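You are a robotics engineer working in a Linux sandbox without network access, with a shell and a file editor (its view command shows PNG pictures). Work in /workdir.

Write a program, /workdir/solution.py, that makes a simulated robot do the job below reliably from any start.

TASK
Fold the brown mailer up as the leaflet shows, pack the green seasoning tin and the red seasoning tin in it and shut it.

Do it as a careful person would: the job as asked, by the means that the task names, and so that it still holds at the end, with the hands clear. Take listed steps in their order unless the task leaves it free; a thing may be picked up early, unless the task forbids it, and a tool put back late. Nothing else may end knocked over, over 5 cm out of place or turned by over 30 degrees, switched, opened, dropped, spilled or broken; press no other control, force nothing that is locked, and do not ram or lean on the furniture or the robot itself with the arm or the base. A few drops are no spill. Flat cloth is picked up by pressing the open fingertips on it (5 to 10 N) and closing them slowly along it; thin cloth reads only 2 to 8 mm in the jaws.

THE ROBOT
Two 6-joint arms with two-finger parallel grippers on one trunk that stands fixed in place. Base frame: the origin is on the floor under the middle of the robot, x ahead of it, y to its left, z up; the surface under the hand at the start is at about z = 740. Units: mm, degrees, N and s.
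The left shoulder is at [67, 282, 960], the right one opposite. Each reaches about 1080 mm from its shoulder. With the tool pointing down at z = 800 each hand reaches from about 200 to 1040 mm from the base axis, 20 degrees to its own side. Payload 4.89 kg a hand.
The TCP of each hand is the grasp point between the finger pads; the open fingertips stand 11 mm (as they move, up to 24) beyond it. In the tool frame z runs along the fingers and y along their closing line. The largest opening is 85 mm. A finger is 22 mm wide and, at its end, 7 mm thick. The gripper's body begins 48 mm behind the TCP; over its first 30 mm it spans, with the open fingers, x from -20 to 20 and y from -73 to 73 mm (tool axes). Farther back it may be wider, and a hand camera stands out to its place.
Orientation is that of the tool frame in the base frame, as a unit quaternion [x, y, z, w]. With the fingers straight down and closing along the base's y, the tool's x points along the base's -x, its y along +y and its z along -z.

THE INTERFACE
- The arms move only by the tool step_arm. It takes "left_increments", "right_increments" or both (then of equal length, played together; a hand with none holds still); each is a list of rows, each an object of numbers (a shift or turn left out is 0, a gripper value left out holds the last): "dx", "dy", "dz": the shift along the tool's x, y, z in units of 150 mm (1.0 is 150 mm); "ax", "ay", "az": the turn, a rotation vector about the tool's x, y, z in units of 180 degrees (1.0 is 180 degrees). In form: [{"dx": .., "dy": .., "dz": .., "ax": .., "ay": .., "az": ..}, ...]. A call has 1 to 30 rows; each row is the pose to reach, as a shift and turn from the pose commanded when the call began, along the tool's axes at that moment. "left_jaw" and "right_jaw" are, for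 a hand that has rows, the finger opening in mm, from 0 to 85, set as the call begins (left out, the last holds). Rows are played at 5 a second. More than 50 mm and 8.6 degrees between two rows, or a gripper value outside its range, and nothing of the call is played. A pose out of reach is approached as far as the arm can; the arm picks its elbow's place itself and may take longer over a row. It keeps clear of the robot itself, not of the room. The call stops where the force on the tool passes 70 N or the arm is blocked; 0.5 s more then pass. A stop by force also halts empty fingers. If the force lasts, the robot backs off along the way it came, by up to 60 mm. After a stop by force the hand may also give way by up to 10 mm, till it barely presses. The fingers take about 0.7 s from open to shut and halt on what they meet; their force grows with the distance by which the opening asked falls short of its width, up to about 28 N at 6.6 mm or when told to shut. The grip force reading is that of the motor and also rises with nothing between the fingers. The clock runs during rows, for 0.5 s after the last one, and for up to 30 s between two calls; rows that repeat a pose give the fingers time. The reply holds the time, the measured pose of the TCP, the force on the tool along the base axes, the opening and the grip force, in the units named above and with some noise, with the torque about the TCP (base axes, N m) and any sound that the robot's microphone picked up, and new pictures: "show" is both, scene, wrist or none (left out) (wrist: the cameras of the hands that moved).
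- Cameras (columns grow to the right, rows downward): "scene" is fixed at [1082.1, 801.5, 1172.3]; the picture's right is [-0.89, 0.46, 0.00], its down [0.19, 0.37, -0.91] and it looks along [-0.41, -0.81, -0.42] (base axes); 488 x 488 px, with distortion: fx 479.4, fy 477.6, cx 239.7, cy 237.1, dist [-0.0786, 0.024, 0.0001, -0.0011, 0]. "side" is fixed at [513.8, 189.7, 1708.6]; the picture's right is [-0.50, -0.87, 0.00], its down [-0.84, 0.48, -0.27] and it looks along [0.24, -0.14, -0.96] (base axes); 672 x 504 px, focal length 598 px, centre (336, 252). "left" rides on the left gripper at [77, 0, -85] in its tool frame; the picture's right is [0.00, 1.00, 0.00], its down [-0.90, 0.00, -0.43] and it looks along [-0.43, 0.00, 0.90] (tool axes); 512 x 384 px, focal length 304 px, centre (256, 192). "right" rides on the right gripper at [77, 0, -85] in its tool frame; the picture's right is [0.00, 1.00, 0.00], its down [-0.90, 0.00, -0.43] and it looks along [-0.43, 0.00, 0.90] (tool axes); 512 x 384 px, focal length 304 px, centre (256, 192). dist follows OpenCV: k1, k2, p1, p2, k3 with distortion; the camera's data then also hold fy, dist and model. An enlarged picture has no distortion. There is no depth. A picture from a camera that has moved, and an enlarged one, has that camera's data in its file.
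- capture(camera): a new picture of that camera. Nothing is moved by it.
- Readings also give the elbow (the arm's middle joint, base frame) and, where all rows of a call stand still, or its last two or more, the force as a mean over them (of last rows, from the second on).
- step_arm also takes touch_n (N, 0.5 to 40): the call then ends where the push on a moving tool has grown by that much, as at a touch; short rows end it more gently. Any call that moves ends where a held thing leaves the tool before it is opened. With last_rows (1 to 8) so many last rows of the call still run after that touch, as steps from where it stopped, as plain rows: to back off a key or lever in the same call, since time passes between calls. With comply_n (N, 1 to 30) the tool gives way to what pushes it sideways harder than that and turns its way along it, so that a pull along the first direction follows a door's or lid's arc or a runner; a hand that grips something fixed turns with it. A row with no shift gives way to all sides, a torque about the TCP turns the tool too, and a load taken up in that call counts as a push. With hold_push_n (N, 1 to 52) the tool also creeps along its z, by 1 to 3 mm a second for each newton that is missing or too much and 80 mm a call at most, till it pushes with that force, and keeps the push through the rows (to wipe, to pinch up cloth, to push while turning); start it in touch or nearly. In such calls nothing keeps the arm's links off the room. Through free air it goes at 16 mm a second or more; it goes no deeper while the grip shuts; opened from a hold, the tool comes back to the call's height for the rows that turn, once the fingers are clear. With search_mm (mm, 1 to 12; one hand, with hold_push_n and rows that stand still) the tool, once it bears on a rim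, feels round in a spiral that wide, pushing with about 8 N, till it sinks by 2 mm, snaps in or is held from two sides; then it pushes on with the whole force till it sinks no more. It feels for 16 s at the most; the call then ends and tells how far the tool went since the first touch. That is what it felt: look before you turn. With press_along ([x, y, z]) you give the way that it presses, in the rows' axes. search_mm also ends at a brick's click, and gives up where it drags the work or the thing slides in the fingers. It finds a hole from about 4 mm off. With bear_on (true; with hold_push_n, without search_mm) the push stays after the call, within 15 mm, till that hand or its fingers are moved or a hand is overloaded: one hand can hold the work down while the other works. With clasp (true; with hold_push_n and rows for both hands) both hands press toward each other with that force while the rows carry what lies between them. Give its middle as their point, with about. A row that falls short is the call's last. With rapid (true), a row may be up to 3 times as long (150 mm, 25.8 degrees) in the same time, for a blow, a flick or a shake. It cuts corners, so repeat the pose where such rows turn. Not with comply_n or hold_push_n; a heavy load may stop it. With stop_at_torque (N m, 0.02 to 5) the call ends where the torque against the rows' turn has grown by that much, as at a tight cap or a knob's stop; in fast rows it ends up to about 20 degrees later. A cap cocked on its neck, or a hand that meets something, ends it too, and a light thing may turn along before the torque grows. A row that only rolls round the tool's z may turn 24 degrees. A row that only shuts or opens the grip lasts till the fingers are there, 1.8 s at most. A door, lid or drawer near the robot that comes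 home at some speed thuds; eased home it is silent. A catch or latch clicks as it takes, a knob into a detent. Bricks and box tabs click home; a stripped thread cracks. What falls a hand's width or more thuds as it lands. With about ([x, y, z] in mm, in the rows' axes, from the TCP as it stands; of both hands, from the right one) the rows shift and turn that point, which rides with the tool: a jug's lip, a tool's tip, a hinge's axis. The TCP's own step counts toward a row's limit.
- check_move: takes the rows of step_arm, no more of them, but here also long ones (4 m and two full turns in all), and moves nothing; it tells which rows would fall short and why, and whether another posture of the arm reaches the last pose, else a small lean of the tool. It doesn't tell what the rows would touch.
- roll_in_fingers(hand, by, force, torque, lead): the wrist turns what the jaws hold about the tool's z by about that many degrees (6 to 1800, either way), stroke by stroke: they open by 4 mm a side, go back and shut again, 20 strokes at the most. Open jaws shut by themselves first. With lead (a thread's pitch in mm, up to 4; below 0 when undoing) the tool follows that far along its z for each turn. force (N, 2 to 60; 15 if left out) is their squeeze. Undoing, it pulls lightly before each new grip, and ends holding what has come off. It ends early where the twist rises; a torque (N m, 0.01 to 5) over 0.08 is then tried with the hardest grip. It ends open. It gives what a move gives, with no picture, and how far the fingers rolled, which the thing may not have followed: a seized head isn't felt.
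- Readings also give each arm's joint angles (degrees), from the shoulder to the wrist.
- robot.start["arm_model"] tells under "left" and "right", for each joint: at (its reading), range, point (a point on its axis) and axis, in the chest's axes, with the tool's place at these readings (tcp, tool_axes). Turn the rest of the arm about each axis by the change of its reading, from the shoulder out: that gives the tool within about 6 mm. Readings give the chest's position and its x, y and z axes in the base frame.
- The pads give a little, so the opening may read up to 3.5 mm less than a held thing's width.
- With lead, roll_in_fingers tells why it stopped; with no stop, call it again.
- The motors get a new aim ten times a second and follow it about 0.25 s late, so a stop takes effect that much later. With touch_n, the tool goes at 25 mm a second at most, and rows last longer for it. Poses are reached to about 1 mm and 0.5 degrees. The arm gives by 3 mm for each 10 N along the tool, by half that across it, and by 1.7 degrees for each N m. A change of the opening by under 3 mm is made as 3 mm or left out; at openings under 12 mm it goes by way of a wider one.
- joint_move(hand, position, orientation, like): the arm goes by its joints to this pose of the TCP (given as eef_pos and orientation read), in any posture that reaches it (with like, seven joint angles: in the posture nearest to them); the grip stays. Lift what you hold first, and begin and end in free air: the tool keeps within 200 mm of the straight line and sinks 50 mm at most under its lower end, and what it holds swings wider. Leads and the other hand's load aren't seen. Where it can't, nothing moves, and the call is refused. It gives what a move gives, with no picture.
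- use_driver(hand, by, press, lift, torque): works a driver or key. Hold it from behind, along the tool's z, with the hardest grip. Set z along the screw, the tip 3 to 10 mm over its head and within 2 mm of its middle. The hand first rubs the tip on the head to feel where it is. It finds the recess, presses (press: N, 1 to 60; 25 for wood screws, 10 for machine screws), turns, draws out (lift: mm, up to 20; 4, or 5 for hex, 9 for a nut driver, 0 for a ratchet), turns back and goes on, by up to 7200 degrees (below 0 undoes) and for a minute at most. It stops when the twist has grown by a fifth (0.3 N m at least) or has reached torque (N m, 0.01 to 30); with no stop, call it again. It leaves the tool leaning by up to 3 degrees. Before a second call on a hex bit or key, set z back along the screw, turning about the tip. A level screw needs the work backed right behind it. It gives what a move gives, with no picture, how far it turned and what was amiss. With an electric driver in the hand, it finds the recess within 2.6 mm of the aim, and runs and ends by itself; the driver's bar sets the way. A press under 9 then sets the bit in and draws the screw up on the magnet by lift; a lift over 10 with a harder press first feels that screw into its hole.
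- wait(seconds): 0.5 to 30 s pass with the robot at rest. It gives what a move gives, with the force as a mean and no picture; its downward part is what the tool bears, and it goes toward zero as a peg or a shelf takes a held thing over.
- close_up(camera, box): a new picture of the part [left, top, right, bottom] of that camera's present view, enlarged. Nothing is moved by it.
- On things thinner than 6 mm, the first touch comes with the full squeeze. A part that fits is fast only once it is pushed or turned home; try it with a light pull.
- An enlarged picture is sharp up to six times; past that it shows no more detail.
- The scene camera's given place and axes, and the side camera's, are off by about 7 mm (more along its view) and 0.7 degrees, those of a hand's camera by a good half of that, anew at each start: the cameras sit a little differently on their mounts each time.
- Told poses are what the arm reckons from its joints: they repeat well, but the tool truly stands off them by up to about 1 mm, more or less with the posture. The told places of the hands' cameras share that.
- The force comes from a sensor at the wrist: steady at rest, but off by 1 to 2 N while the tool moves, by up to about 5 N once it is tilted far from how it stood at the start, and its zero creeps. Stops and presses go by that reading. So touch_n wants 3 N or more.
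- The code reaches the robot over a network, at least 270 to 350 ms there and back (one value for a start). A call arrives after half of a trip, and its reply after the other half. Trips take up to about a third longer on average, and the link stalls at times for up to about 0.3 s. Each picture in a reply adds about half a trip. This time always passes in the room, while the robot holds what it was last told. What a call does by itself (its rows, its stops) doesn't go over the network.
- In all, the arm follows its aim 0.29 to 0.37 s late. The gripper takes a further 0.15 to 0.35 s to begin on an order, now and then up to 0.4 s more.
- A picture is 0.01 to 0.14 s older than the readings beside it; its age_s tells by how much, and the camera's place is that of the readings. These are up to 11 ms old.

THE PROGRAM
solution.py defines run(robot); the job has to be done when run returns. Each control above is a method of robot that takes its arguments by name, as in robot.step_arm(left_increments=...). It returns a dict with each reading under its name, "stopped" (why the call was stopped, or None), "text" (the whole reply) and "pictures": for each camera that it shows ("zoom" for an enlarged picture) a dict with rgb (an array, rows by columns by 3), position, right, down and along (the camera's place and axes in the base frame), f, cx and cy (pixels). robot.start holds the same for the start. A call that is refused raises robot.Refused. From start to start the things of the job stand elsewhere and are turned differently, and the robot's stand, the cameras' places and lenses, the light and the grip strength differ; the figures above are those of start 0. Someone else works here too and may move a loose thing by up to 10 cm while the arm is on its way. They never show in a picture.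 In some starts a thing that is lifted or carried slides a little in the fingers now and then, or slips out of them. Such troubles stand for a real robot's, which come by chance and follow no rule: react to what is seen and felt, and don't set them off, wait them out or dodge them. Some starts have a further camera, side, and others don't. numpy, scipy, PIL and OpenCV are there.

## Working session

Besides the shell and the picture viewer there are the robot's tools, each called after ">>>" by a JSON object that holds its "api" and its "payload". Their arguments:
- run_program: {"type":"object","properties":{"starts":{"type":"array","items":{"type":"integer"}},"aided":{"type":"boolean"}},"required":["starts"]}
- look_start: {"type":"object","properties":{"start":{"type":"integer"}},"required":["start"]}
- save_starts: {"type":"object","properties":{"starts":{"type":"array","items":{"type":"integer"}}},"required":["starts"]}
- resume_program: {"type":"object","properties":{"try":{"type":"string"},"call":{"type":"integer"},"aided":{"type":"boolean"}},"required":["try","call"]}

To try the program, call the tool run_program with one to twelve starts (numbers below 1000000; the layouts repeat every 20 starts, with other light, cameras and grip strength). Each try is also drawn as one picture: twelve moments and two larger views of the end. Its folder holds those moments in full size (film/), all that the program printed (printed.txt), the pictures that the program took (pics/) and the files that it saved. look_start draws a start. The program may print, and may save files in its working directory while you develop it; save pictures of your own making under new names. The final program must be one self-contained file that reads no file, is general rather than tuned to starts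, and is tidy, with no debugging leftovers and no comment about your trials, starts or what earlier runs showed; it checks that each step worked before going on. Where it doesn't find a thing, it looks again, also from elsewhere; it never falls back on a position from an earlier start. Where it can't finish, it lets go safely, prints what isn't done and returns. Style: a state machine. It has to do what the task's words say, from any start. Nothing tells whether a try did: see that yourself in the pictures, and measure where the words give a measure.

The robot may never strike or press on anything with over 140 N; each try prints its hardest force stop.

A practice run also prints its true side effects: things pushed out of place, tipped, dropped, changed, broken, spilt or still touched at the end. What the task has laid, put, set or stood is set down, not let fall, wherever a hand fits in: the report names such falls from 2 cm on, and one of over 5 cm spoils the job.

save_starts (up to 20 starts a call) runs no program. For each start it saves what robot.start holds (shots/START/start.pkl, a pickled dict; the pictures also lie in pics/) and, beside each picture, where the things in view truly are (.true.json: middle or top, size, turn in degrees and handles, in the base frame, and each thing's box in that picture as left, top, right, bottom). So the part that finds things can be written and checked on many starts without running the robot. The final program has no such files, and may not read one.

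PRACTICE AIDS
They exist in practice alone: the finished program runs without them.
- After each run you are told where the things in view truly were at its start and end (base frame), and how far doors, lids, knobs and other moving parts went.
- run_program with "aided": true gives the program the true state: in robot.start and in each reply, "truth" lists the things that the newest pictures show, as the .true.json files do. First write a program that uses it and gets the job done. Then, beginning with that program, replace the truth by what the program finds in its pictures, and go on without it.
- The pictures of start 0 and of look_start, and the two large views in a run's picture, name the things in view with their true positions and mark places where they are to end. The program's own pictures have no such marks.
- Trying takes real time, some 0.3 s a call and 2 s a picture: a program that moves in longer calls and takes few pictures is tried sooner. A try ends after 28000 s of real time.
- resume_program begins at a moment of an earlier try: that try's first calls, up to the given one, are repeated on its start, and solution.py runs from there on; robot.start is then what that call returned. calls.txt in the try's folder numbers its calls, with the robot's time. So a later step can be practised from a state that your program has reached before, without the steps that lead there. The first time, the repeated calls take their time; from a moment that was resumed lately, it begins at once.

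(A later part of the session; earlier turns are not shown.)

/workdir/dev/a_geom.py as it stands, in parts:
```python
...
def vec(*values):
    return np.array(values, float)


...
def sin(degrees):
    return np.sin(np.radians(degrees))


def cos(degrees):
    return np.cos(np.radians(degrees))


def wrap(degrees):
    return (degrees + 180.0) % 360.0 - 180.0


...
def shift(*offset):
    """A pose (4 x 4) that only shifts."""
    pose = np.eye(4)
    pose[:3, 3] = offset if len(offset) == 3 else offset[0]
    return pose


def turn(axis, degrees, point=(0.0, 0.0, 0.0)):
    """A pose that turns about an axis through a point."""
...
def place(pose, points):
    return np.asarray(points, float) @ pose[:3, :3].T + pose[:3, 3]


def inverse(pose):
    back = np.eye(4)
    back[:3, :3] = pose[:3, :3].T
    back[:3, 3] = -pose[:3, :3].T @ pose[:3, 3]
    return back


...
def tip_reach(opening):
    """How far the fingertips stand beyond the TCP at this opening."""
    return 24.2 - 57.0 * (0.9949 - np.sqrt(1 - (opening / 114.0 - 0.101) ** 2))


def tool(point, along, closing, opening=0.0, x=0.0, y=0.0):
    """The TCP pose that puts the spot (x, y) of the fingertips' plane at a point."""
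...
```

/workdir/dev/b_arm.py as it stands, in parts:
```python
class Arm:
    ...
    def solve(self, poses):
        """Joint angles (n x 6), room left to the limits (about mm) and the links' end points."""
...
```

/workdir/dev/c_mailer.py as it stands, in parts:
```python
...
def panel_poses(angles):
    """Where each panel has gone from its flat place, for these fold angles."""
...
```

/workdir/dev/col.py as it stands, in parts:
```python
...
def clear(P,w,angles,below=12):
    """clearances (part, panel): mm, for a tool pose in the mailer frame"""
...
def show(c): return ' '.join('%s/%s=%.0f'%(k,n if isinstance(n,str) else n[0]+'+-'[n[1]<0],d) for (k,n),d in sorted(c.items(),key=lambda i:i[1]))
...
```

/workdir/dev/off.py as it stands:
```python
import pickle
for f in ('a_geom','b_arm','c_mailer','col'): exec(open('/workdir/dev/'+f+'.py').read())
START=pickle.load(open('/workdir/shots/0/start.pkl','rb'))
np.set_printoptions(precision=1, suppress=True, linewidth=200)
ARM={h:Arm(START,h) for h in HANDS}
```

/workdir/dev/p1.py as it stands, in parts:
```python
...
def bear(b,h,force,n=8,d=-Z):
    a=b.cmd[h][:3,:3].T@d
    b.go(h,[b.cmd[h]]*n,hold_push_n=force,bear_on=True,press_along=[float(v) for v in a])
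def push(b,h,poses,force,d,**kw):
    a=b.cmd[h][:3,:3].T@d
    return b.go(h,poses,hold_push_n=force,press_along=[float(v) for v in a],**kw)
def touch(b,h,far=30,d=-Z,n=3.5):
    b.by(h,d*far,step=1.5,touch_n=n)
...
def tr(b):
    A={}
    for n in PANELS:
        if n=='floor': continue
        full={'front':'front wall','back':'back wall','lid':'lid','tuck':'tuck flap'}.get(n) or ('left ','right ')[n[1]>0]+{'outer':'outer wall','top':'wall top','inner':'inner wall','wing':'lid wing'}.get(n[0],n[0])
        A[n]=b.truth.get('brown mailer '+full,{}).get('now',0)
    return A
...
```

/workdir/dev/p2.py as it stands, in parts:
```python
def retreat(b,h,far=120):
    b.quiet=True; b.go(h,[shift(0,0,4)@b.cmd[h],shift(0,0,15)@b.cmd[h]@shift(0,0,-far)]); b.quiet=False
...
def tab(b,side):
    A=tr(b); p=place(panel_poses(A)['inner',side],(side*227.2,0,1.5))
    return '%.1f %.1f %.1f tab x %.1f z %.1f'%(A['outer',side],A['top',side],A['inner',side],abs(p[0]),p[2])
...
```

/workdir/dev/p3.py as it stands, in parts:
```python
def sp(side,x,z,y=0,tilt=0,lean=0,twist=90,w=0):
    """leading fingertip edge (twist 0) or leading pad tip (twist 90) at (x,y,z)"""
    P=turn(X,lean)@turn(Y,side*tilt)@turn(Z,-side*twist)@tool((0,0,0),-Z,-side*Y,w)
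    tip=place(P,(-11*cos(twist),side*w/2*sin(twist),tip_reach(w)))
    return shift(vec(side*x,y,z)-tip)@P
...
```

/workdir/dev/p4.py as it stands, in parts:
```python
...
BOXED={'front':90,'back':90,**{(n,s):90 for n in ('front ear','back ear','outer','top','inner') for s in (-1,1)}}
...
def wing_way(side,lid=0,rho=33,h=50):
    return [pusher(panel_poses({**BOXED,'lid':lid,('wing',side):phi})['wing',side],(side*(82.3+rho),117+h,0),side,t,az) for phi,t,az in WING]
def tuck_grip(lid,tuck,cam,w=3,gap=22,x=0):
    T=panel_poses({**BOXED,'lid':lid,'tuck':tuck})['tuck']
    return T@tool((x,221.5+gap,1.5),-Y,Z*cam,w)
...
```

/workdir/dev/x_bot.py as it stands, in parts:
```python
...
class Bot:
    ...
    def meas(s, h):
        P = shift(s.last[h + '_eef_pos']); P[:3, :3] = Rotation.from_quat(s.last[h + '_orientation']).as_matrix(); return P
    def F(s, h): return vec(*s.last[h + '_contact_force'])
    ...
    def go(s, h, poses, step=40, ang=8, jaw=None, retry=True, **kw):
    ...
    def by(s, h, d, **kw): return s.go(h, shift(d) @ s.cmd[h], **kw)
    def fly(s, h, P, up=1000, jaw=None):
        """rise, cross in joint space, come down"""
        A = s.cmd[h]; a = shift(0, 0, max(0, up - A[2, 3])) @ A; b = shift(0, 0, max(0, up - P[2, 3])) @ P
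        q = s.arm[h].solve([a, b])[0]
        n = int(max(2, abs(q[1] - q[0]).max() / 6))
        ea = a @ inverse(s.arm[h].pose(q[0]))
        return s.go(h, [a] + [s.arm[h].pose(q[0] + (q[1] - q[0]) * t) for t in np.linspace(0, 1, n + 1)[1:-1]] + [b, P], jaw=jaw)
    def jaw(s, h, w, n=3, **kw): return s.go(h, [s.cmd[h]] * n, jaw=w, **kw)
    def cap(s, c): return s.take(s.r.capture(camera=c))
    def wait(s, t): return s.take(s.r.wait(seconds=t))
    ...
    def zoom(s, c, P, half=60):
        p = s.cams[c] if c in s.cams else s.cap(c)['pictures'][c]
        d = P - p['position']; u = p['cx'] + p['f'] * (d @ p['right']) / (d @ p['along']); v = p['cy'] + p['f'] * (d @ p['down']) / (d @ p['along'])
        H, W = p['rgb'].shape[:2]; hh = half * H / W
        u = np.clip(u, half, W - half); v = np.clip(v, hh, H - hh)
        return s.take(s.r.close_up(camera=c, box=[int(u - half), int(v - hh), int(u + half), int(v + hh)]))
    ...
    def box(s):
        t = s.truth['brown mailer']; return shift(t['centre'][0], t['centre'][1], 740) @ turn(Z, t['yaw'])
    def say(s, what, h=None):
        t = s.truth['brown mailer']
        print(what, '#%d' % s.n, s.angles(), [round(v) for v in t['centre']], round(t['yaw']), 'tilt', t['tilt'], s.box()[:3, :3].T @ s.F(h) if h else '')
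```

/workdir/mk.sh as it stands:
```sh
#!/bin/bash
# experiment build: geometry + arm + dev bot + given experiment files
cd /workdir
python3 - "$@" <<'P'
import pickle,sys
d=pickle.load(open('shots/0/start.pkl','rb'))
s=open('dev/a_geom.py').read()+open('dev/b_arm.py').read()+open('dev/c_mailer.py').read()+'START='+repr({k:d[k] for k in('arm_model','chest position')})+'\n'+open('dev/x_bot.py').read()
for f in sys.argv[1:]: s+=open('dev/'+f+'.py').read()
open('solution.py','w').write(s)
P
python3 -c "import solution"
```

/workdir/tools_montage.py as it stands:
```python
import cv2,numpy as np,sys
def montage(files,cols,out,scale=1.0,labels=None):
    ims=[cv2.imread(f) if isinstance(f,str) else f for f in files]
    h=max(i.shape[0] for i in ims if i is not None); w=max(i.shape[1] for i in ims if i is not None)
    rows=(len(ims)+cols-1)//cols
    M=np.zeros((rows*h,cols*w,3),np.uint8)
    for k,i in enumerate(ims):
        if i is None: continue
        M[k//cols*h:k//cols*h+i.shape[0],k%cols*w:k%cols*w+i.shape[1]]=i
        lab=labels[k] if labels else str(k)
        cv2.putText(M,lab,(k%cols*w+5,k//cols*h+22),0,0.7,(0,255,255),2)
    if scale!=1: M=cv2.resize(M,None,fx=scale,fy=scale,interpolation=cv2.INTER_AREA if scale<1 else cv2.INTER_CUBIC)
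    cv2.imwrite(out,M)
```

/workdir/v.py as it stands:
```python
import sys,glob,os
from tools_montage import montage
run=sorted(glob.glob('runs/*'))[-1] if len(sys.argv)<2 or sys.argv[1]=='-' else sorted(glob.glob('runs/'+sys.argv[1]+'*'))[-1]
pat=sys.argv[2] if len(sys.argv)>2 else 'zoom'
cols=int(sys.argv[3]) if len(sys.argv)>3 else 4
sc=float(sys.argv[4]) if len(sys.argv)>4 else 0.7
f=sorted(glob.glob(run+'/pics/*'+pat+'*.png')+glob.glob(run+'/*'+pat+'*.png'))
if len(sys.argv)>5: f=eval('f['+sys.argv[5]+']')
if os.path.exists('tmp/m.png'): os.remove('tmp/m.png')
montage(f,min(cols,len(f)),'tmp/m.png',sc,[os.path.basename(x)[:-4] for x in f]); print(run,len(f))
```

```bash
cd /workdir && cat >> dev/p4.py <<'E'
def grip_wall(b,h,side):
    B=b.box(); P=sp(side,80,24,18,0,36,90,20)
    b.fly(h,B@P@shift(0,0,-90),jaw=20,up=860); b.go(h,B@P,step=15); b.go(h,[B@sp(side,90,24,18,0,36)]*6,jaw=0); print('w',b.last[h+'_grip_width'])
    push(b,h,[b.cmd[h]]*10,35,-Z,bear_on=True)
def let_wall(b,h,side):
    b.quiet=True; b.jaw(h,22); b.go(h,b.cmd[h]@shift(0,0,-110)); b.quiet=False
def top_press(b,h,side):
    B=b.box(); b.fly(h,B@sp(side,90,80,-5,0,20,90,0),jaw=0,up=860); touch(b,h,16); push(b,h,[b.cmd[h]]*15,30,-Z); print('press',tab(b,side)); b.by(h,Z*40)
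def wing(b,h,side):
    B=b.box(); way=[B@P for P in wing_way(side)]; off=lambda x,y,z: shift(B[:3,:3]@vec(side*x,y,z))
    b.fly(h,off(60,-90,20)@way[0],jaw=0,up=900); b.go(h,[off(55,0,10)@way[0],way[0]])
    b.go(h,way[1:]+way[-1:],step=12,ang=7); b.wait(12); b.say('wing',h)
    b.go(h,way[-2:3:-1]+[off(15,-50,30)@way[4]],step=15); b.cap('side'); b.say('free')
TUCK=((-15,50),(-30,80),(-40,105),(-45,120),(-48,132))
def tuck(b,h,cam):
    B=b.box(); A=tr(b); l,t=A['lid'],A['tuck']; P=B@tuck_grip(l,t,cam,30)
    b.fly(h,P@shift(0,0,-60),jaw=40,up=1000); b.go(h,P,step=15); b.go(h,[B@tuck_grip(l,t,cam)]*6,jaw=0); print('w',b.last[h+'_grip_width'])
    for a in TUCK:
        b.go(h,[B@tuck_grip(*a,cam)],step=12,ang=5); b.say(str(a),h)
    b.wait(12); b.cap('side'); b.say('held',h)
    b.go(h,[B@tuck_grip(*a,cam) for a in ((-40,110),(-25,80))],step=12,ang=5); b.say('back',h)
    b.jaw(h,40); b.go(h,b.cmd[h]@shift(0,0,-70)); b.cap('side'); b.say('free')
E
cat > dev/e41.py <<'E'
def run(robot):
    b=Bot(robot); b.cap('side')
    grip_wall(b,R,1); top_press(b,L,-1); wing(b,L,-1)
    grip_wall(b,L,-1); let_wall(b,R,1); wing(b,R,1); tuck(b,R,1)
    b.zoom('side',b.box()[:3,3]+Z*50,100)
E
./mk.sh p1 p2 p3 p4 e41
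```

```text
(no output)
```

>>> {"api": "resume_program", "payload": {"try": "050_start11", "call": 170, "aided": true}}

```text
start 11: the program ran to its end; ended at 660 s after 42 calls; force stops 4, the hardest at 92 N; side effects: tin board was pushed out of place; gift box left dust is still touched; gift box left side is still touched; gift box left roll is still touched; gift box left inner is still touched; picture: runs/051_start11/film.png
truly, at the start (base frame, mm): brown mailer middle [760.0, 51.0, 741.0], turned -156.0 degrees; seasoning tin middle [537.0, -138.0, 756.0], turned -166.0 degrees; brown mailer inside top [762.0, 47.0, 743.0], turned -156.0 degrees; seasoning tin middle [562.0, -235.0, 756.0], turned -166.0 degrees; brown mailer front wall middle [726.0, 129.0, 741.0], turned to 0.0 degrees (shut 90.0, open 0.0); prep board middle [550.0, -187.0, 743.0], turned -166.0 degrees; brown mailer left front ear middle [831.0, 173.0, 741.0], turned to -0.0 degrees (shut 90.0, open 0.0); brown mailer right front ear middle [622.0, 83.0, 741.0], turned to -0.0 degrees (shut 90.0, open 0.0); brown mailer left outer wall middle [875.0, 101.0, 741.0], turned to -0.0 degrees (shut 90.0, open 0.0); brown mailer right lid wing middle [731.0, -147.0, 741.0], turned to 0.0 degrees (shut 90.0, open 0.0); brown mailer right outer wall middle [645.0, 1.0, 741.0], turned to -0.0 degrees (shut 90.0, open 0.0); brown mailer left wall top middle [907.0, 115.0, 741.0], turned to 0.0 degrees (shut 90.0, open 0.0); brown mailer right wall top middle [613.0, -13.0, 741.0], turned to 0.0 degrees (shut 90.0, open 0.0); brown mailer right back ear middle [689.0, -72.0, 741.0], turned to 0.0 degrees (shut 90.0, open 0.0); brown mailer left inner wall middle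 [938.0, 128.0, 741.0], turned to 0.0 degrees (shut 90.0, open 0.0); brown mailer right inner wall middle [582.0, -27.0, 741.0], turned to 0.0 degrees (shut 90.0, open 0.0)
truly, at the end (base frame, mm): brown mailer middle [703.0, -89.0, 743.0], turned -96.0 degrees; seasoning tin middle [693.0, -543.0, 756.0], turned -165.0 degrees; brown mailer inside top [707.0, -90.0, 745.0], turned -96.0 degrees; seasoning tin middle [718.0, -640.0, 756.0], turned -165.0 degrees; brown mailer left inner wall middle [712.0, -3.0, 775.0], turned to 86.7 degrees (shut 90.0, open 0.0); brown mailer left outer wall middle [713.0, 4.0, 775.0], turned to 89.8 degrees (shut 90.0, open 0.0); brown mailer left front ear middle [682.0, 3.0, 774.0], turned to 89.5 degrees (shut 90.0, open 0.0); brown mailer left wall top middle [713.0, 0.0, 806.0], turned to 93.8 degrees (shut 90.0, open 0.0); brown mailer tuck flap middle [731.0, -92.0, 919.0], turned to 68.8 degrees (shut 90.0, open 0.0); brown mailer left lid wing middle [743.0, -15.0, 857.0], turned to 100.3 degrees (shut 90.0, open 0.0); brown mailer back wall middle [757.0, -95.0, 773.0], turned to 90.5 degrees (shut 90.0, open 0.0); brown mailer front wall middle [650.0, -84.0, 776.0], turned to 89.7 degrees (shut 90.0, open 0.0); brown mailer lid middle [758.0, -95.0, 857.0], turned to 1.6 degrees (shut 90.0, open 0.0); brown mailer right lid wing middle [727.0, -171.0, 857.0], turned to 98.8 degrees (shut 90.0, open 0.0); brown mailer right inner wall middle [695.0, -175.0, 775.0], turned to 85.4 degrees (shut 90.0, open 0.0); brown mailer right back ear middle [725.0, -182.0, 772.0], turned to 89.5 degrees (shut 90.0, open 0.0)
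truly, parts that move: brown mailer front wall turns from 90 (shut) to 0 (open) degrees: 0 at the start, 0 to 89.7 on the way, 89.7 at the end; brown mailer left front ear turns from 90 (shut) to 0 (open) degrees: -0 at the start, -12.3 to 158.7 on the way, 89.5 at the end; brown mailer right front ear turns from 90 (shut) to 0 (open) degrees: -0 at the start, -0 to 90 on the way, 89.5 at the end; brown mailer left outer wall turns from 90 (shut) to 0 (open) degrees: -0 at the start, -0 to 90.5 on the way, 89.8 at the end; brown mailer right lid wing turns from 90 (shut) to 0 (open) degrees: 0 at the start, 0 to 166.3 on the way, 98.8 at the end; brown mailer right outer wall turns from 90 (shut) to 0 (open) degrees: -0 at the start, -0 to 90.4 on the way, 89.6 at the end; brown mailer left wall top turns from 90 (shut) to 0 (open) degrees: 0 at the start, 0 to 94.8 on the way, 93.8 at the end; brown mailer right wall top turns from 90 (shut) to 0 (open) degrees: 0 at the start, 0 to 94.9 on the way, 93.9 at the end
w 9.6
press 90.4 92.5 87.9 tab x 86.9 z 0.2
wing #13 Lbaea=90 Linwa=88 Lliwi=164 Louwa=90 Lwato=92 li=-2 Rbaea=90 Rfrea=90 Rinwa=86 Rliwi=3 Rouwa=90 Rwato=95 [693, -90, 742] -96 tilt 0 [-3.1 -1.5 -0.5]
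free #15 bawa=89 frwa=89 Lfrea=90 Lliwi=99 Louwa=90 Lwato=92 Rbaea=90 Rfrea=90 Rinwa=86 Rliwi=3 Rouwa=90 Rwato=95 [693, -90, 742] -96 tilt 0 
w 9.6
wing #25 Lbaea=90 Lfrea=90 Linwa=86 Lliwi=98 Louwa=90 Lwato=95 li=-3 Rbaea=90 Rinwa=85 Rliwi=166 Rouwa=90 Rwato=94 [699, -89, 742] -95 tilt 0 [ 0.6 -1.9  0.9]
free #27 bawa=89 frwa=90 Lbaea=90 Lfrea=90 Linwa=86 Lliwi=98 Louwa=90 Lwato=95 Rfrea=90 Rliwi=99 Rouwa=90 Rwato=94 [698, -89, 742] -96 tilt 0 
w 0.0
(-15, 50) #31 bawa=90 frwa=90 Lbaea=90 Lfrea=90 Linwa=86 Lliwi=98 Louwa=90 Lwato=95 li=3 Rliwi=99 Rwato=94 tufl=66 [698, -90, 742] -96 tilt 0 [ 0.8 -0.8  3.4]
(-30, 80) #32 bawa=89 frwa=90 Lbaea=90 Lfrea=90 Linwa=86 Lliwi=98 Louwa=90 Lwato=95 li=-3 Rliwi=99 Rwato=94 tufl=101 [698, -89, 741] -96 tilt 0 [ 1.3 -1.6 29. ]
!! 33 right ['stopped in row 3 (right hand): the force on the tool passed its limit at 83 N (the readings are from after the stop); the commanded pose is now the measured one']
(-40, 105) #33 bawa=87 frwa=90 Lbaea=90 Lfrea=90 Linwa=86 Lliwi=98 Louwa=90 Lwato=95 li=-2 Rliwi=99 Rwato=94 tufl=114 [699, -89, 742] -96 tilt 0 [ 0.8 -2.7  7.5]
!! 34 right ['stopped in row 4 (right hand): the force on the tool passed its limit at 77 N (the readings are from after the stop); the commanded pose is now the measured one']
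(-45, 120) #34 bawa=85 frwa=90 Lbaea=90 Lfrea=90 Linwa=86 Lliwi=98 Louwa=90 Lwato=94 Rliwi=99 Rwato=94 tufl=115 [700, -89, 742] -96 tilt 0 [ 0.9 -2.8  6. ]
!! 35 right ['stopped in row 4 (right hand): the force on the tool passed its limit at 92 N (the readings are from after the stop); the commanded pose is now the measured one']
(-48, 132) #35 bawa=85 frwa=90 Lbaea=90 Lfrea=90 Linwa=87 Lliwi=98 Louwa=90 Lwato=94 li=6 Rliwi=99 Rwato=94 tufl=116 [703, -89, 744] -96 tilt 2 [ 1.7 -2.8  4.1]
held #37 bawa=86 frwa=90 Lbaea=90 Lfrea=90 Linwa=87 Lliwi=98 Louwa=90 Lwato=94 li=4 Rliwi=99 Rwato=94 tufl=116 [704, -89, 743] -95 tilt 2 [ 1.8 -5.8  6.3]
back #38 bawa=89 frwa=90 Lbaea=90 Lfrea=90 Linwa=87 Lliwi=99 Louwa=90 Lwato=94 li=4 Rliwi=99 Rwato=94 tufl=91 [702, -89, 743] -96 tilt 2 [1.8 0.6 2.8]
free #41 bawa=90 frwa=90 Lbaea=90 Lfrea=90 Linwa=87 Lliwi=100 Louwa=90 Lwato=94 li=2 Rinwa=85 Rliwi=99 tufl=69 [703, -89, 743] -96 tilt 2
```

```bash
cd /workdir && ls runs/051_start11/pics runs/051_start11/film && python3 v.py 051 zoom 1 1
```

```text
runs/051_start11/film:
00_384s.png
01_410s.png
02_434s.png
03_457s.png
04_484s.png
05_513s.png
06_513s.png
07_541s.png
08_572s.png
09_603s.png
10_637s.png
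11_660s.png

runs/051_start11/pics:
216_zoom.json
216_zoom.png
217_side.json
217_side.png
233_side.json
233_side.png
246_side.json
246_side.png
257_side.json
257_side.png
261_side.json
261_side.png
262_zoom.json
262_zoom.png
runs/051_start11 2
```

View /workdir/tmp/m.png

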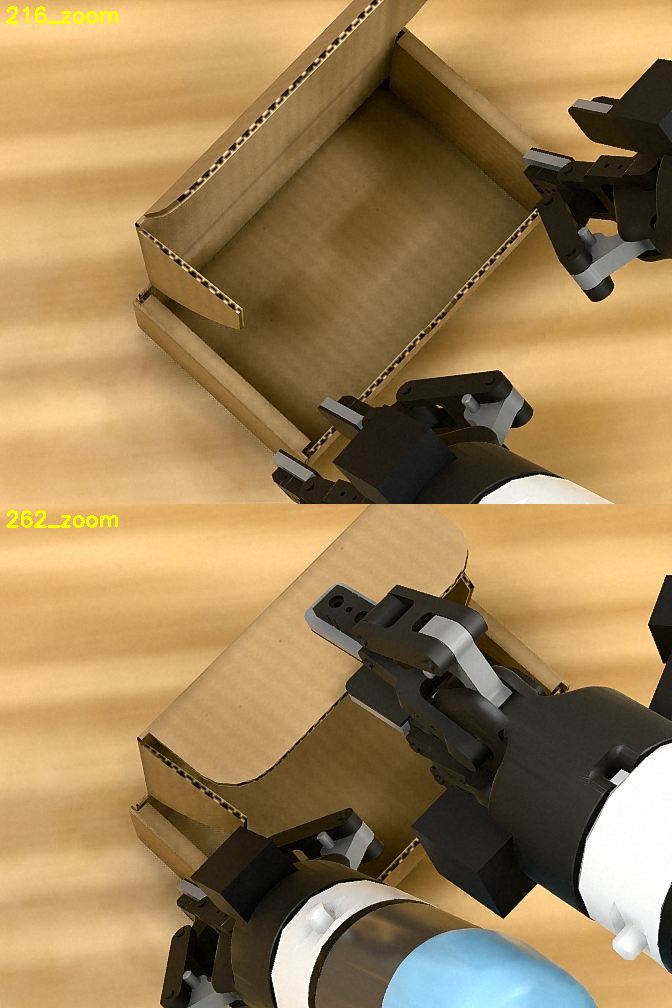

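```bash
cd /workdir
sed -i "s/l,t=A\['lid'\],A\['tuck'\]/l,t=A['lid'],20/" dev/p4.py
cat > dev/e42.py <<'E'
def run(robot):
    b=Bot(robot); b.cap('side')
    tuck(b,R,1)
    b.zoom('side',b.box()[:3,3]+Z*50,100)
E
./mk.sh p1 p2 p3 p4 e42
```

```text
(no output)
```

>>> {"api": "resume_program", "payload": {"try": "051_start11", "call": 197, "aided": true}}

```text
start 11: the program ran to its end; ended at 659 s after 16 calls; force stops 0; side effects: tin board was pushed out of place; gift box left side is still touched; gift box left roll is still touched; gift box left inner is still touched; picture: runs/052_start11/film.png
truly, at the start (base frame, mm): brown mailer middle [760.0, 51.0, 741.0], turned -156.0 degrees; seasoning tin middle [537.0, -138.0, 756.0], turned -166.0 degrees; brown mailer inside top [762.0, 47.0, 743.0], turned -156.0 degrees; seasoning tin middle [562.0, -235.0, 756.0], turned -166.0 degrees; brown mailer front wall middle [726.0, 129.0, 741.0], turned to 0.0 degrees (shut 90.0, open 0.0); prep board middle [550.0, -187.0, 743.0], turned -166.0 degrees; brown mailer left front ear middle [831.0, 173.0, 741.0], turned to -0.0 degrees (shut 90.0, open 0.0); brown mailer right front ear middle [622.0, 83.0, 741.0], turned to -0.0 degrees (shut 90.0, open 0.0); brown mailer left outer wall middle [875.0, 101.0, 741.0], turned to -0.0 degrees (shut 90.0, open 0.0); brown mailer right lid wing middle [731.0, -147.0, 741.0], turned to 0.0 degrees (shut 90.0, open 0.0); brown mailer right outer wall middle [645.0, 1.0, 741.0], turned to -0.0 degrees (shut 90.0, open 0.0); brown mailer left wall top middle [907.0, 115.0, 741.0], turned to 0.0 degrees (shut 90.0, open 0.0); brown mailer right wall top middle [613.0, -13.0, 741.0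], turned to 0.0 degrees (shut 90.0, open 0.0); brown mailer right back ear middle [689.0, -72.0, 741.0], turned to 0.0 degrees (shut 90.0, open 0.0); brown mailer left inner wall middle [938.0, 128.0, 741.0], turned to 0.0 degrees (shut 90.0, open 0.0); brown mailer right inner wall middle [582.0, -27.0, 741.0], turned to 0.0 degrees (shut 90.0, open 0.0)
truly, at the end (base frame, mm): brown mailer middle [697.0, -90.0, 742.0], turned -96.0 degrees; seasoning tin middle [693.0, -543.0, 756.0], turned -165.0 degrees; brown mailer inside top [701.0, -90.0, 743.0], turned -96.0 degrees; seasoning tin middle [718.0, -640.0, 756.0], turned -165.0 degrees; brown mailer left inner wall middle [706.0, -3.0, 773.0], turned to 85.6 degrees (shut 90.0, open 0.0); brown mailer left outer wall middle [706.0, 3.0, 773.0], turned to 89.6 degrees (shut 90.0, open 0.0); brown mailer left back ear middle [736.0, -3.0, 772.0], turned to 89.5 degrees (shut 90.0, open 0.0); brown mailer left wall top middle [706.0, 0.0, 804.0], turned to 94.9 degrees (shut 90.0, open 0.0); brown mailer tuck flap middle [763.0, -96.0, 922.0], turned to 68.8 degrees (shut 90.0, open 0.0); brown mailer left lid wing middle [754.0, -16.0, 862.0], turned to 98.5 degrees (shut 90.0, open 0.0); brown mailer back wall middle [751.0, -95.0, 773.0], turned to 89.6 degrees (shut 90.0, open 0.0); brown mailer front wall middle [644.0, -85.0, 773.0], turned to 91.0 degrees (shut 90.0, open 0.0); brown mailer lid middle [768.0, -97.0, 854.0], turned to -18.2 degrees (shut 90.0, open 0.0); brown mailer right lid wing middle [739.0, -173.0, 862.0], turned to 99.0 degrees (shut 90.0, open 0.0); brown mailer right inner wall middle [689.0, -176.0, 773.0], turned to 85.5 degrees (shut 90.0, open 0.0); brown mailer right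 wall top middle [689.0, -180.0, 804.0], turned to 93.9 degrees (shut 90.0, open 0.0)
truly, parts that move: brown mailer front wall turns from 90 (shut) to 0 (open) degrees: 0 at the start, 0 to 91.2 on the way, 91 at the end; brown mailer left front ear turns from 90 (shut) to 0 (open) degrees: -0 at the start, -0 to -0 on the way, -0 at the end; brown mailer right front ear turns from 90 (shut) to 0 (open) degrees: -0 at the start, -0 to 91.1 on the way, 89.5 at the end; brown mailer left outer wall turns from 90 (shut) to 0 (open) degrees: -0 at the start, -0 to 90.4 on the way, 89.6 at the end; brown mailer right lid wing turns from 90 (shut) to 0 (open) degrees: 0 at the start, 0 to 166.3 on the way, 99 at the end; brown mailer right outer wall turns from 90 (shut) to 0 (open) degrees: -0 at the start, -0 to 90.5 on the way, 89.6 at the end; brown mailer left wall top turns from 90 (shut) to 0 (open) degrees: 0 at the start, 0 to 94.9 on the way, 94.9 at the end; brown mailer right wall top turns from 90 (shut) to 0 (open) degrees: 0 at the start, 0 to 94.9 on the way, 93.9 at the end
w 3.1
(-15, 50) #5 bawa=87 frwa=90 Linwa=86 Lliwi=98 Louwa=90 Lwato=95 li=-9 Rfrea=90 Rinwa=85 Rliwi=99 Rwato=94 tufl=46 [698, -89, 742] -96 tilt 0 [-0.4 -4.1  2.5]
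(-30, 80) #6 bawa=85 frwa=90 Linwa=86 Lliwi=98 Louwa=90 Lwato=95 li=-22 Rfrea=90 Rinwa=85 Rliwi=99 Rwato=94 tufl=77 [697, -89, 742] -96 tilt 0 [-1.2 -3.1  5. ]
(-40, 105) #7 bawa=86 frwa=90 Linwa=86 Lliwi=98 Louwa=90 Lwato=95 li=-33 Rinwa=85 Rliwi=99 Rouwa=90 Rwato=94 tufl=102 [697, -89, 742] -96 tilt 0 [ 0.1 -2.5  4.4]
(-45, 120) #8 bawa=85 frwa=90 Linwa=86 Lliwi=98 Louwa=90 Lwato=95 li=-37 Rinwa=85 Rliwi=99 Rouwa=90 Rwato=94 tufl=116 [697, -89, 742] -96 tilt 0 [-1.1 -4.1 10. ]
!! 9 right ['the right forearm leant on something, up to 35 N']
(-48, 132) #9 bawa=85 frwa=91 Linwa=86 Lliwi=98 Louwa=90 Lwato=95 li=-36 Rinwa=85 Rliwi=99 Rouwa=90 Rwato=94 tufl=116 [698, -89, 741] -95 tilt 0 [-0.9 -4.5 28.9]
held #11 bawa=86 frwa=91 Linwa=86 Lliwi=98 Louwa=90 Lwato=95 li=-37 Rfrea=91 Rinwa=85 Rliwi=99 Rouwa=90 Rwato=94 tufl=116 [699, -89, 741] -95 tilt 0 [-11.   -0.6  35.6]
!! 12 right ['the right forearm leant on something, up to 28 N']
back #12 bawa=90 frwa=91 Linwa=86 Lliwi=98 Louwa=90 Lwato=95 li=-24 Rfrea=90 Rinwa=86 Rliwi=99 Rouwa=90 Rwato=94 tufl=80 [698, -90, 742] -95 tilt 0 [ 3.  -1.8  3.2]
free #15 bawa=90 frwa=91 Linwa=86 Lliwi=98 Louwa=90 Lwato=95 li=-18 Rfrea=90 Rinwa=86 Rliwi=99 Rwato=94 tufl=69 [697, -90, 742] -95 tilt 0
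```

```bash
cd /workdir
cat > dev/p5.py <<'E'
def tin_grip(lean=15,w=54,above=5):
    """tool pose in the tin's frame (origin under its middle, y along its length); camera toward -y"""
    along=vec(0,sin(lean),-cos(lean))
    return tool((0,3,above+11*sin(lean)),along,np.cross(along,-Y),w)
def tin_rest(side,z=0,tilt=14,x=37,y=0):
    return shift(side*x,y,3+z+27*sin(tilt))@turn(Y,-side*tilt)
def pack(b,h,tin,side):
    B=b.box(); G=tin_grip(); options=[shift(tin['centre'][0],tin['centre'][1],747)@turn(Z,tin['yaw']+a) for a in (90,-90)]
    T=max(options,key=lambda T: b.arm[h].solve(T@G)[1][0]-abs(wrap(np.degrees(np.arctan2(T[1,0],T[0,0]))+95)))
    b.fly(h,shift(0,0,60)@T@G,jaw=76,up=900); b.go(h,T@G,step=15); b.jaw(h,40,6); print('w',b.last[h+'_grip_width'],b.last[h+'_grasp_force'])
    b.by(h,Z*60,step=15); b.wait(1); print('load',b.F(h))
    b.fly(h,B@shift(0,-60,85)@G,up=880); b.go(h,[B@shift(0,0,80)@G,B@shift(0,0,30)@G,B@tin_rest(side,8,y=2)@G,B@tin_rest(side,6,y=5.5)@G],step=12,ang=5)
    touch(b,h,12); print('down',place(inverse(B)@b.meas(h)@inverse(G),(0,0,0)),B[:3,:3].T@b.F(h))
    b.jaw(h,61,5); A=b.cmd[h]@shift(0,0,-30); b.go(h,[A,B@shift(0,-20,50)@G,B@shift(0,-70,100)@G],step=15); b.cap('side'); b.say('packed')
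    for t in b.fresh:
        if t['name']=='seasoning tin': print(place(inverse(b.box()),t['centre']),t['yaw'],t['tilt'])
def edge_hold(b,h,side,tilt=28,w=50,y=-5):
    B=b.box(); along=vec(-side*sin(tilt),0,-cos(tilt)); P=B@tool((side*94.8,y,66),along,np.cross(along,X*side),w,x=-3)
    b.fly(h,shift(0,0,12)@P,jaw=w,up=880); touch(b,h,20); bear(b,h,30)
def lid_push(lid,b,lean,w,cam,x=0):
    p=place(panel_poses({**BOXED,'lid':lid})['lid'],(x,221.5-b,0)); along=vec(0,sin(lean),-cos(lean)); c=-vec(0,cos(lean),sin(lean))
    return tool(p+c*w/2,along,np.cross(along,X*cam),w)
SHUT1=((-24,18,-20,85),(0,20,-15,85),(20,22,-15,85),(40,22,-15,85))
SHUT2=((40,22,-15,44),(44,24,0,44),(46,30,12,44),(48,38,18,44),(58,38,22,44),(66,37,24,44))
def shut(b,h,cam):
    B=b.box(); at=lambda *a: B@lid_push(*a,cam,x=20*cam)
    P=shift(B[:3,1]*6)@at(*SHUT1[0]); b.fly(h,P@shift(0,0,-70),jaw=85,up=1020); b.go(h,P,step=15)
    b.go(h,[at(*a) for a in SHUT1[1:]],step=12); b.say('40',h)
    for a in SHUT2: b.go(h,[at(*a)]*2,step=8,ang=5,jaw=a[3]); b.say(str(a),h)
    b.zoom('side',B[:3,3]+Z*50,100)
    b.go(h,[at(68,30,15,70)]*2,jaw=70); b.say('open',h)
    for a in (75,82,87,90,92): b.go(h,[at(a,22,0,70)]*2,step=5); b.say(str(a),h)
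    b.wait(12); b.say('held',h); b.by(h,Z*100,step=10); b.cap('side'); b.say('free')
E
cat > tmp/w2.py <<'E'
exec(open('/workdir/dev/off.py').read()); exec(open('/workdir/dev/p4.py').read()); exec(open('/workdir/dev/p5.py').read())
B=shift(697,-90,740)@turn(Z,-96); A={**BOXED,'lid':-18,'tuck':69,('wing',1):99,('wing',-1):99}; G=tin_grip()
for T in (shift(0,-60,85),shift(0,0,80),shift(0,0,30),tin_rest(1,8,y=2),tin_rest(1,0,y=5.5)): print(show(clear(T@G,58,A,15)),ARM['right'].solve(B@T@G)[1])
for a in SHUT1+SHUT2:
    P=lid_push(*a,1); T=panel_poses({**BOXED,'lid':a[0]})['lid']; C=place(T,(0,221.5,1.5)); q=min((place(P,(0,s*a[3]/2,tip_reach(a[3]))) for s in (1,-1)),key=lambda p:p[1])
    d=q-C; r=np.linalg.norm(d); phi=np.degrees(np.arctan2(-d[1],d[2]))%360-a[0]+np.degrees(1.5/r)
    print(a,'phi %.0f a %.0f'%(phi,r),q,show(clear(P,a[3],{**A,'lid':max(a[0],-18),'tuck':69 if a[3]>50 else max(phi,69)},10)),ARM['right'].solve(B@P)[1])
E
python3 tmp/w2.py
```

```text
 [155.3]
box/tuck=14 [171.9]
 [171.9]
finger/inner+=11 finger/floor=12 link/top+=14 link/inner+=14 finger/table=15 finger/front ear+=15 [140.]
finger/floor=4 finger/table=7 link/top+=7 link/inner+=7 finger/inner+=11 link/outer+=13 finger/front ear+=15 [140.1]
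(-24, 18, -20, 85) phi 107 a 87 [  0.   10.7 172. ] finger/lid=9 finger/tuck=10 [57.8]
(0, 20, -15, 85) phi 90 a 81 [  0.  -26.6 171. ] finger/lid=0 finger/tuck=5 [108.4]
(20, 22, -15, 85) phi 70 a 73 [  0.  -54.9 164.5] finger/lid=-0 [134.]
(40, 22, -15, 85) phi 46 a 67 [  0.  -80.  150.7] finger/lid=0 [158.9]
(40, 22, -15, 44) phi 63 a 28 [  0.  -40.4 140.1] finger/lid=0 finger/tuck=3 [138.5]
(44, 24, 0, 44) phi 81 a 31 [  0.  -44.8 123.4] finger/tuck=-0 finger/lid=-0 [187.5]
(46, 30, 12, 44) phi 101 a 35 [  0.  -41.6 108.2] finger/tuck=-0 finger/lid=-0 [174.8]
(48, 38, 18, 44) phi 116 a 40 [  0.  -36.3  96.5] finger/tuck=-0 finger/lid=0 [166.2]
(58, 38, 22, 44) phi 112 a 36 [  0.  -42.4  84.5] finger/tuck=-0 finger/lid=0 [156.6]
(66, 37, 24, 44) phi 106 a 32 [  0.  -47.3  75.4] finger/tuck=-0 finger/lid=0 finger/front=7 [151.3]
```

```bash
cd /workdir && cat > dev/e43.py <<'E'
def run(robot):
    b=Bot(robot); b.cap('side'); let_wall(b,L,-1); b.by(L,vec(0,200,100))
    for c,side in (((693,-543),-1),((718,-640),1)):
        pack(b,R,{'centre':c,'yaw':-165},side)
    b.by(R,vec(0,-200,80)); b.zoom('side',b.box()[:3,3]+Z*30,100); b.say('look')
    edge_hold(b,L,-1); shut(b,R,1); retreat(b,L); b.by(R,vec(0,-200,80)); b.wait(5); b.zoom('side',b.box()[:3,3]+Z*50,100); b.say('end')
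E
./mk.sh p1 p2 p3 p4 p5 e43
```

```text
(no output)
```

>>> {"api": "resume_program", "payload": {"try": "052_start11", "call": 213, "aided": true}}

```text
start 11: the program ran to its end; ended at 806 s after 55 calls; force stops 0; side effects: tin board was pushed out of place; picture: runs/053_start11/film.png
truly, at the start (base frame, mm): brown mailer middle [760.0, 51.0, 741.0], turned -156.0 degrees; seasoning tin middle [537.0, -138.0, 756.0], turned -166.0 degrees; brown mailer inside top [762.0, 47.0, 743.0], turned -156.0 degrees; seasoning tin middle [562.0, -235.0, 756.0], turned -166.0 degrees; brown mailer front wall middle [726.0, 129.0, 741.0], turned to 0.0 degrees (shut 90.0, open 0.0); prep board middle [550.0, -187.0, 743.0], turned -166.0 degrees; brown mailer left front ear middle [831.0, 173.0, 741.0], turned to -0.0 degrees (shut 90.0, open 0.0); brown mailer right front ear middle [622.0, 83.0, 741.0], turned to -0.0 degrees (shut 90.0, open 0.0); brown mailer left outer wall middle [875.0, 101.0, 741.0], turned to -0.0 degrees (shut 90.0, open 0.0); brown mailer right lid wing middle [731.0, -147.0, 741.0], turned to 0.0 degrees (shut 90.0, open 0.0); brown mailer right outer wall middle [645.0, 1.0, 741.0], turned to -0.0 degrees (shut 90.0, open 0.0); brown mailer left wall top middle [907.0, 115.0, 741.0], turned to 0.0 degrees (shut 90.0, open 0.0); brown mailer right wall top middle [613.0, -13.0, 741.0], turned to 0.0 degrees (shut 90.0, open 0.0); brown mailer right back ear middle [689.0, -72.0, 741.0], turned to 0.0 degrees (shut 90.0, open 0.0); brown mailer left inner wall middle [938.0, 128.0, 741.0], turned to 0.0 degrees (shut 90.0, open 0.0); brown mailer right inner wall middle [582.0, -27.0, 741.0], turned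 to 0.0 degrees (shut 90.0, open 0.0)
truly, at the end (base frame, mm): brown mailer middle [691.0, -62.0, 741.0], turned -90.0 degrees; seasoning tin middle [688.0, -104.0, 752.0], turned 176.0 degrees; brown mailer left wall top middle [691.0, 29.0, 804.0], turned to 93.6 degrees (shut 90.0, open 0.0); brown mailer left lid wing middle [689.0, 17.0, 789.0], turned to 98.3 degrees (shut 90.0, open 0.0); brown mailer left outer wall middle [692.0, 32.0, 773.0], turned to 89.6 degrees (shut 90.0, open 0.0); brown mailer left front ear middle [661.0, 29.0, 772.0], turned to 89.7 degrees (shut 90.0, open 0.0); brown mailer left inner wall middle [691.0, 25.0, 773.0], turned to 85.7 degrees (shut 90.0, open 0.0); brown mailer lid middle [692.0, -62.0, 811.0], turned to 81.4 degrees (shut 90.0, open 0.0); brown mailer tuck flap middle [640.0, -61.0, 790.0], turned to 97.2 degrees (shut 90.0, open 0.0); brown mailer front wall middle [636.0, -61.0, 773.0], turned to 89.2 degrees (shut 90.0, open 0.0); brown mailer right wall top middle [690.0, -152.0, 804.0], turned to 93.6 degrees (shut 90.0, open 0.0); brown mailer back wall middle [744.0, -62.0, 773.0], turned to 91.1 degrees (shut 90.0, open 0.0); brown mailer right lid wing middle [688.0, -134.0, 790.0], turned to 113.3 degrees (shut 90.0, open 0.0); brown mailer right front ear middle [660.0, -152.0, 772.0], turned to 89.5 degrees (shut 90.0, open 0.0); brown mailer right outer wall middle [690.0, -155.0, 773.0], turned to 89.6 degrees (shut 90.0, open 0.0); brown mailer right inner wall middle [690.0, -148.0, 773.0], turned to 85.7 degrees (shut 90.0, open 0.0)
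truly, parts that move: brown mailer front wall turns from 90 (shut) to 0 (open) degrees: 0 at the start, 0 to 91.2 on the way, 89.2 at the end; brown mailer left front ear turns from 90 (shut) to 0 (open) degrees: -0 at the start, -0 to 89.7 on the way, 89.7 at the end; brown mailer right front ear turns from 90 (shut) to 0 (open) degrees: -0 at the start, -0 to 89.5 on the way, 89.5 at the end; brown mailer left outer wall turns from 90 (shut) to 0 (open) degrees: -0 at the start, -0 to 90 on the way, 89.6 at the end; brown mailer right lid wing turns from 90 (shut) to 0 (open) degrees: 0 at the start, 0 to 113.5 on the way, 113.3 at the end; brown mailer right outer wall turns from 90 (shut) to 0 (open) degrees: -0 at the start, -0 to 89.6 on the way, 89.6 at the end; brown mailer left wall top turns from 90 (shut) to 0 (open) degrees: 0 at the start, 0 to 94.9 on the way, 93.6 at the end; brown mailer right wall top turns from 90 (shut) to 0 (open) degrees: 0 at the start, 0 to 93.9 on the way, 93.6 at the end
a=90 Lfrea=90 Linwa=86 Lliwi=98 Louwa=90 Lwato=94 li=37 Rliwi=99 Rwato=94 tufl=68 [691, -61, 741] -90 tilt 0 [-0.8  3.5  1.3]
(40, 22, -15, 44) #35 bawa=91 frwa=89 Lbaea=90 Lfrea=90 Linwa=86 Lliwi=98 Louwa=90 Lwato=94 li=37 Rliwi=99 Rwato=94 tufl=68 [691, -62, 741] -90 tilt 0 [-1.   1.4  2.1]
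(44, 24, 0, 44) #36 frwa=89 Lbaea=90 Lfrea=90 Linwa=86 Lliwi=98 Louwa=90 Lwato=94 li=41 Rinwa=86 Rliwi=99 Rwato=94 tufl=81 [691, -62, 741] -90 tilt 0 [-0.1  0.6  1.7]
(46, 30, 12, 44) #37 frwa=89 Lbaea=90 Lfrea=90 Linwa=86 Lliwi=98 Louwa=90 Lwato=94 li=44 Rinwa=86 Rliwi=99 Rwato=94 tufl=99 [691, -62, 741] -90 tilt 0 [-0.  -1.6  2.1]
(48, 38, 18, 44) #38 frwa=89 Lbaea=90 Lfrea=90 Linwa=86 Lliwi=98 Louwa=90 Lwato=94 li=49 Rinwa=86 Rliwi=99 Rwato=94 tufl=113 [691, -62, 741] -90 tilt 0 [ 0.3 -3.4  3.1]
(58, 38, 22, 44) #39 frwa=89 Lbaea=90 Lfrea=90 Linwa=86 Lliwi=98 Louwa=90 Lwato=94 li=53 Rfrea=90 Rliwi=99 Rwato=94 tufl=110 [691, -62, 741] -90 tilt 0 [-2.  -0.6  2.9]
(66, 37, 24, 44) #40 frwa=89 Lbaea=90 Lfrea=90 Linwa=86 Lliwi=98 Louwa=90 Lwato=94 li=61 Rfrea=90 Rliwi=99 Rwato=94 tufl=106 [691, -62, 741] -90 tilt 0 [-0.9  0.7  3.3]
open #42 frwa=89 Lbaea=90 Lfrea=90 Linwa=86 Lliwi=98 Louwa=90 Lwato=94 li=64 Rinwa=86 Rliwi=99 Rwato=94 tufl=105 [691, -62, 741] -90 tilt 0 [0.4 2.4 1.3]
75 #43 frwa=89 Lbaea=90 Lfrea=90 Linwa=86 Lliwi=98 Louwa=90 Lwato=94 li=72 Rinwa=86 Rliwi=99 Rwato=94 tufl=103 [691, -62, 741] -90 tilt 0 [-0.3  1.8  2. ]
82 #44 frwa=89 Lbaea=90 Lfrea=90 Linwa=86 Lliwi=98 Louwa=90 Lwato=94 li=78 Rinwa=86 Rliwi=99 Rwato=94 tufl=100 [691, -62, 741] -90 tilt 0 [-0.3  0.1  5.1]
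87 #45 frwa=89 Lbaea=90 Lfrea=90 Linwa=86 Lliwi=98 Louwa=90 Lwato=94 li=78 Rinwa=86 Rliwi=99 Rwato=94 tufl=99 [691, -62, 741] -90 tilt 0 [-0.7  4.2 12.9]
90 #46 frwa=89 Lbaea=90 Lfrea=90 Linwa=86 Lliwi=98 Louwa=90 Lwato=94 li=78 Rinwa=86 Rliwi=100 Rwato=94 tufl=99 [691, -62, 741] -90 tilt 0 [ 0.   7.1 17.5]
92 #47 frwa=89 Lbaea=90 Lfrea=90 Linwa=86 Lliwi=98 Louwa=90 Lwato=94 li=78 Rinwa=86 Rliwi=101 Rwato=94 tufl=99 [691, -62, 741] -90 tilt 0 [ 0.   9.3 19.4]
held #48 frwa=89 Lbaea=90 Lfrea=90 Linwa=86 Lliwi=98 Louwa=90 Lwato=94 li=82 Rinwa=86 Rliwi=114 Rwato=94 tufl=97 [691, -62, 741] -90 tilt 0 [-0.5  6.  14.8]
free #50 bawa=91 frwa=89 Lbaea=90 Lfrea=90 Linwa=86 Lliwi=98 Louwa=90 Lwato=94 li=81 Rliwi=113 Rwato=94 tufl=97 [691, -62, 741] -90 tilt 0 
end #55 bawa=91 frwa=89 Lbaea=90 Lfrea=90 Linwa=86 Lliwi=98 Louwa=90 Lwato=94 li=81 Rliwi=113 Rwato=94 tufl=97 [691, -62, 741] -90 tilt 0
```

```bash
cd /workdir && head -22 runs/053_start11/printed.txt | cut -c1-260 && python3 v.py 053 zoom 2 0.75 -3:
```

```text
w 54.0 24.9
load [-0.2  0.3 -1. ]
down [-38.    5.4   8.6] [-2.2 -2.3  8.3]
packed #15 bawa=90 frwa=90 Lfrea=90 Linwa=86 Lliwi=98 Lwato=94 li=-17 Rinwa=86 Rliwi=99 Rouwa=90 Rwato=94 tufl=68 [686, -70, 741] -93 tilt 0 
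[-19.2   3.   12. ] 174.0 0
[567.5  61.8  16. ] -165.0 0
w 54.0 24.8
load [-0.7  0.  -1.1]
down [37.9  5.2 19.4] [-0.7 -1.3 -0.1]
packed #26 frwa=89 Lfrea=90 Linwa=86 Lliwi=98 Louwa=90 Lwato=94 li=-17 Rinwa=86 Rliwi=99 Rouwa=90 Rwato=94 tufl=68 [691, -61, 741] -89 tilt 0 
[-19.9   4.3  12. ] 176.0 0
[48.9 -3.9 12. ] 176.0 0
look #28 Lfrea=90 Linwa=86 Lliwi=98 Louwa=90 Lwato=94 Rbaea=90 Rfrea=90 Rinwa=86 Rliwi=99 Rouwa=90 Rwato=94 tufl=68 [691, -61, 741] -89 tilt 0 
?? room right -10.0 [ 14.1  67.2   0.   47.7  85.2 -76.7]
!! 32 right ['right hand out of reach, approached as far as the arm can: row 19 (row 19: joint 3 at its end (1 is at the shoulder); short by 9.0 mm and 4.0 degrees)']
40 #34 bawa=91 frwa=89 Lbaea=90 Lfrea=90 Linwa=86 Lliwi=98 Louwa=90 Lwato=94 li=37 Rliwi=99 Rwato=94 tufl=68 [691, -61, 741] -90 tilt 0 [-0.8  3.5  1.3]
(40, 22, -15, 44) #35 bawa=91 frwa=89 Lbaea=90 Lfrea=90 Linwa=86 Lliwi=98 Louwa=90 Lwato=94 li=37 Rliwi=99 Rwato=94 tufl=68 [691, -62, 741] -90 tilt 0 [-1.   1.4  2.1]
(44, 24, 0, 44) #36 frwa=89 Lbaea=90 Lfrea=90 Linwa=86 Lliwi=98 Louwa=90 Lwato=94 li=41 Rinwa=86 Rliwi=99 Rwato=94 tufl=81 [691, -62, 741] -90 tilt 0 [-0.1  0.6  1.7]
(46, 30, 12, 44) #37 frwa=89 Lbaea=90 Lfrea=90 Linwa=86 Lliwi=98 Louwa=90 Lwato=94 li=44 Rinwa=86 Rliwi=99 Rwato=94 tufl=99 [691, -62, 741] -90 tilt 0 [-0.  -1.6  2.1]
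(48, 38, 18, 44) #38 frwa=89 Lbaea=90 Lfrea=90 Linwa=86 Lliwi=98 Louwa=90 Lwato=94 li=49 Rinwa=86 Rliwi=99 Rwato=94 tufl=113 [691, -62, 741] -90 tilt 0 [ 0.3 -3.4  3.1]
(58, 38, 22, 44) #39 frwa=89 Lbaea=90 Lfrea=90 Linwa=86 Lliwi=98 Louwa=90 Lwato=94 li=53 Rfrea=90 Rliwi=99 Rwato=94 tufl=110 [691, -62, 741] -90 tilt 0 [-2.  -0.6  2.9]
(66, 37, 24, 44) #40 frwa=89 Lbaea=90 Lfrea=90 Linwa=86 Lliwi=98 Louwa=90 Lwato=94 li=61 Rfrea=90 Rliwi=99 Rwato=94 tufl=106 [691, -62, 741] -90 tilt 0 [-0.9  0.7  3.3]
runs/053_start11 3
```

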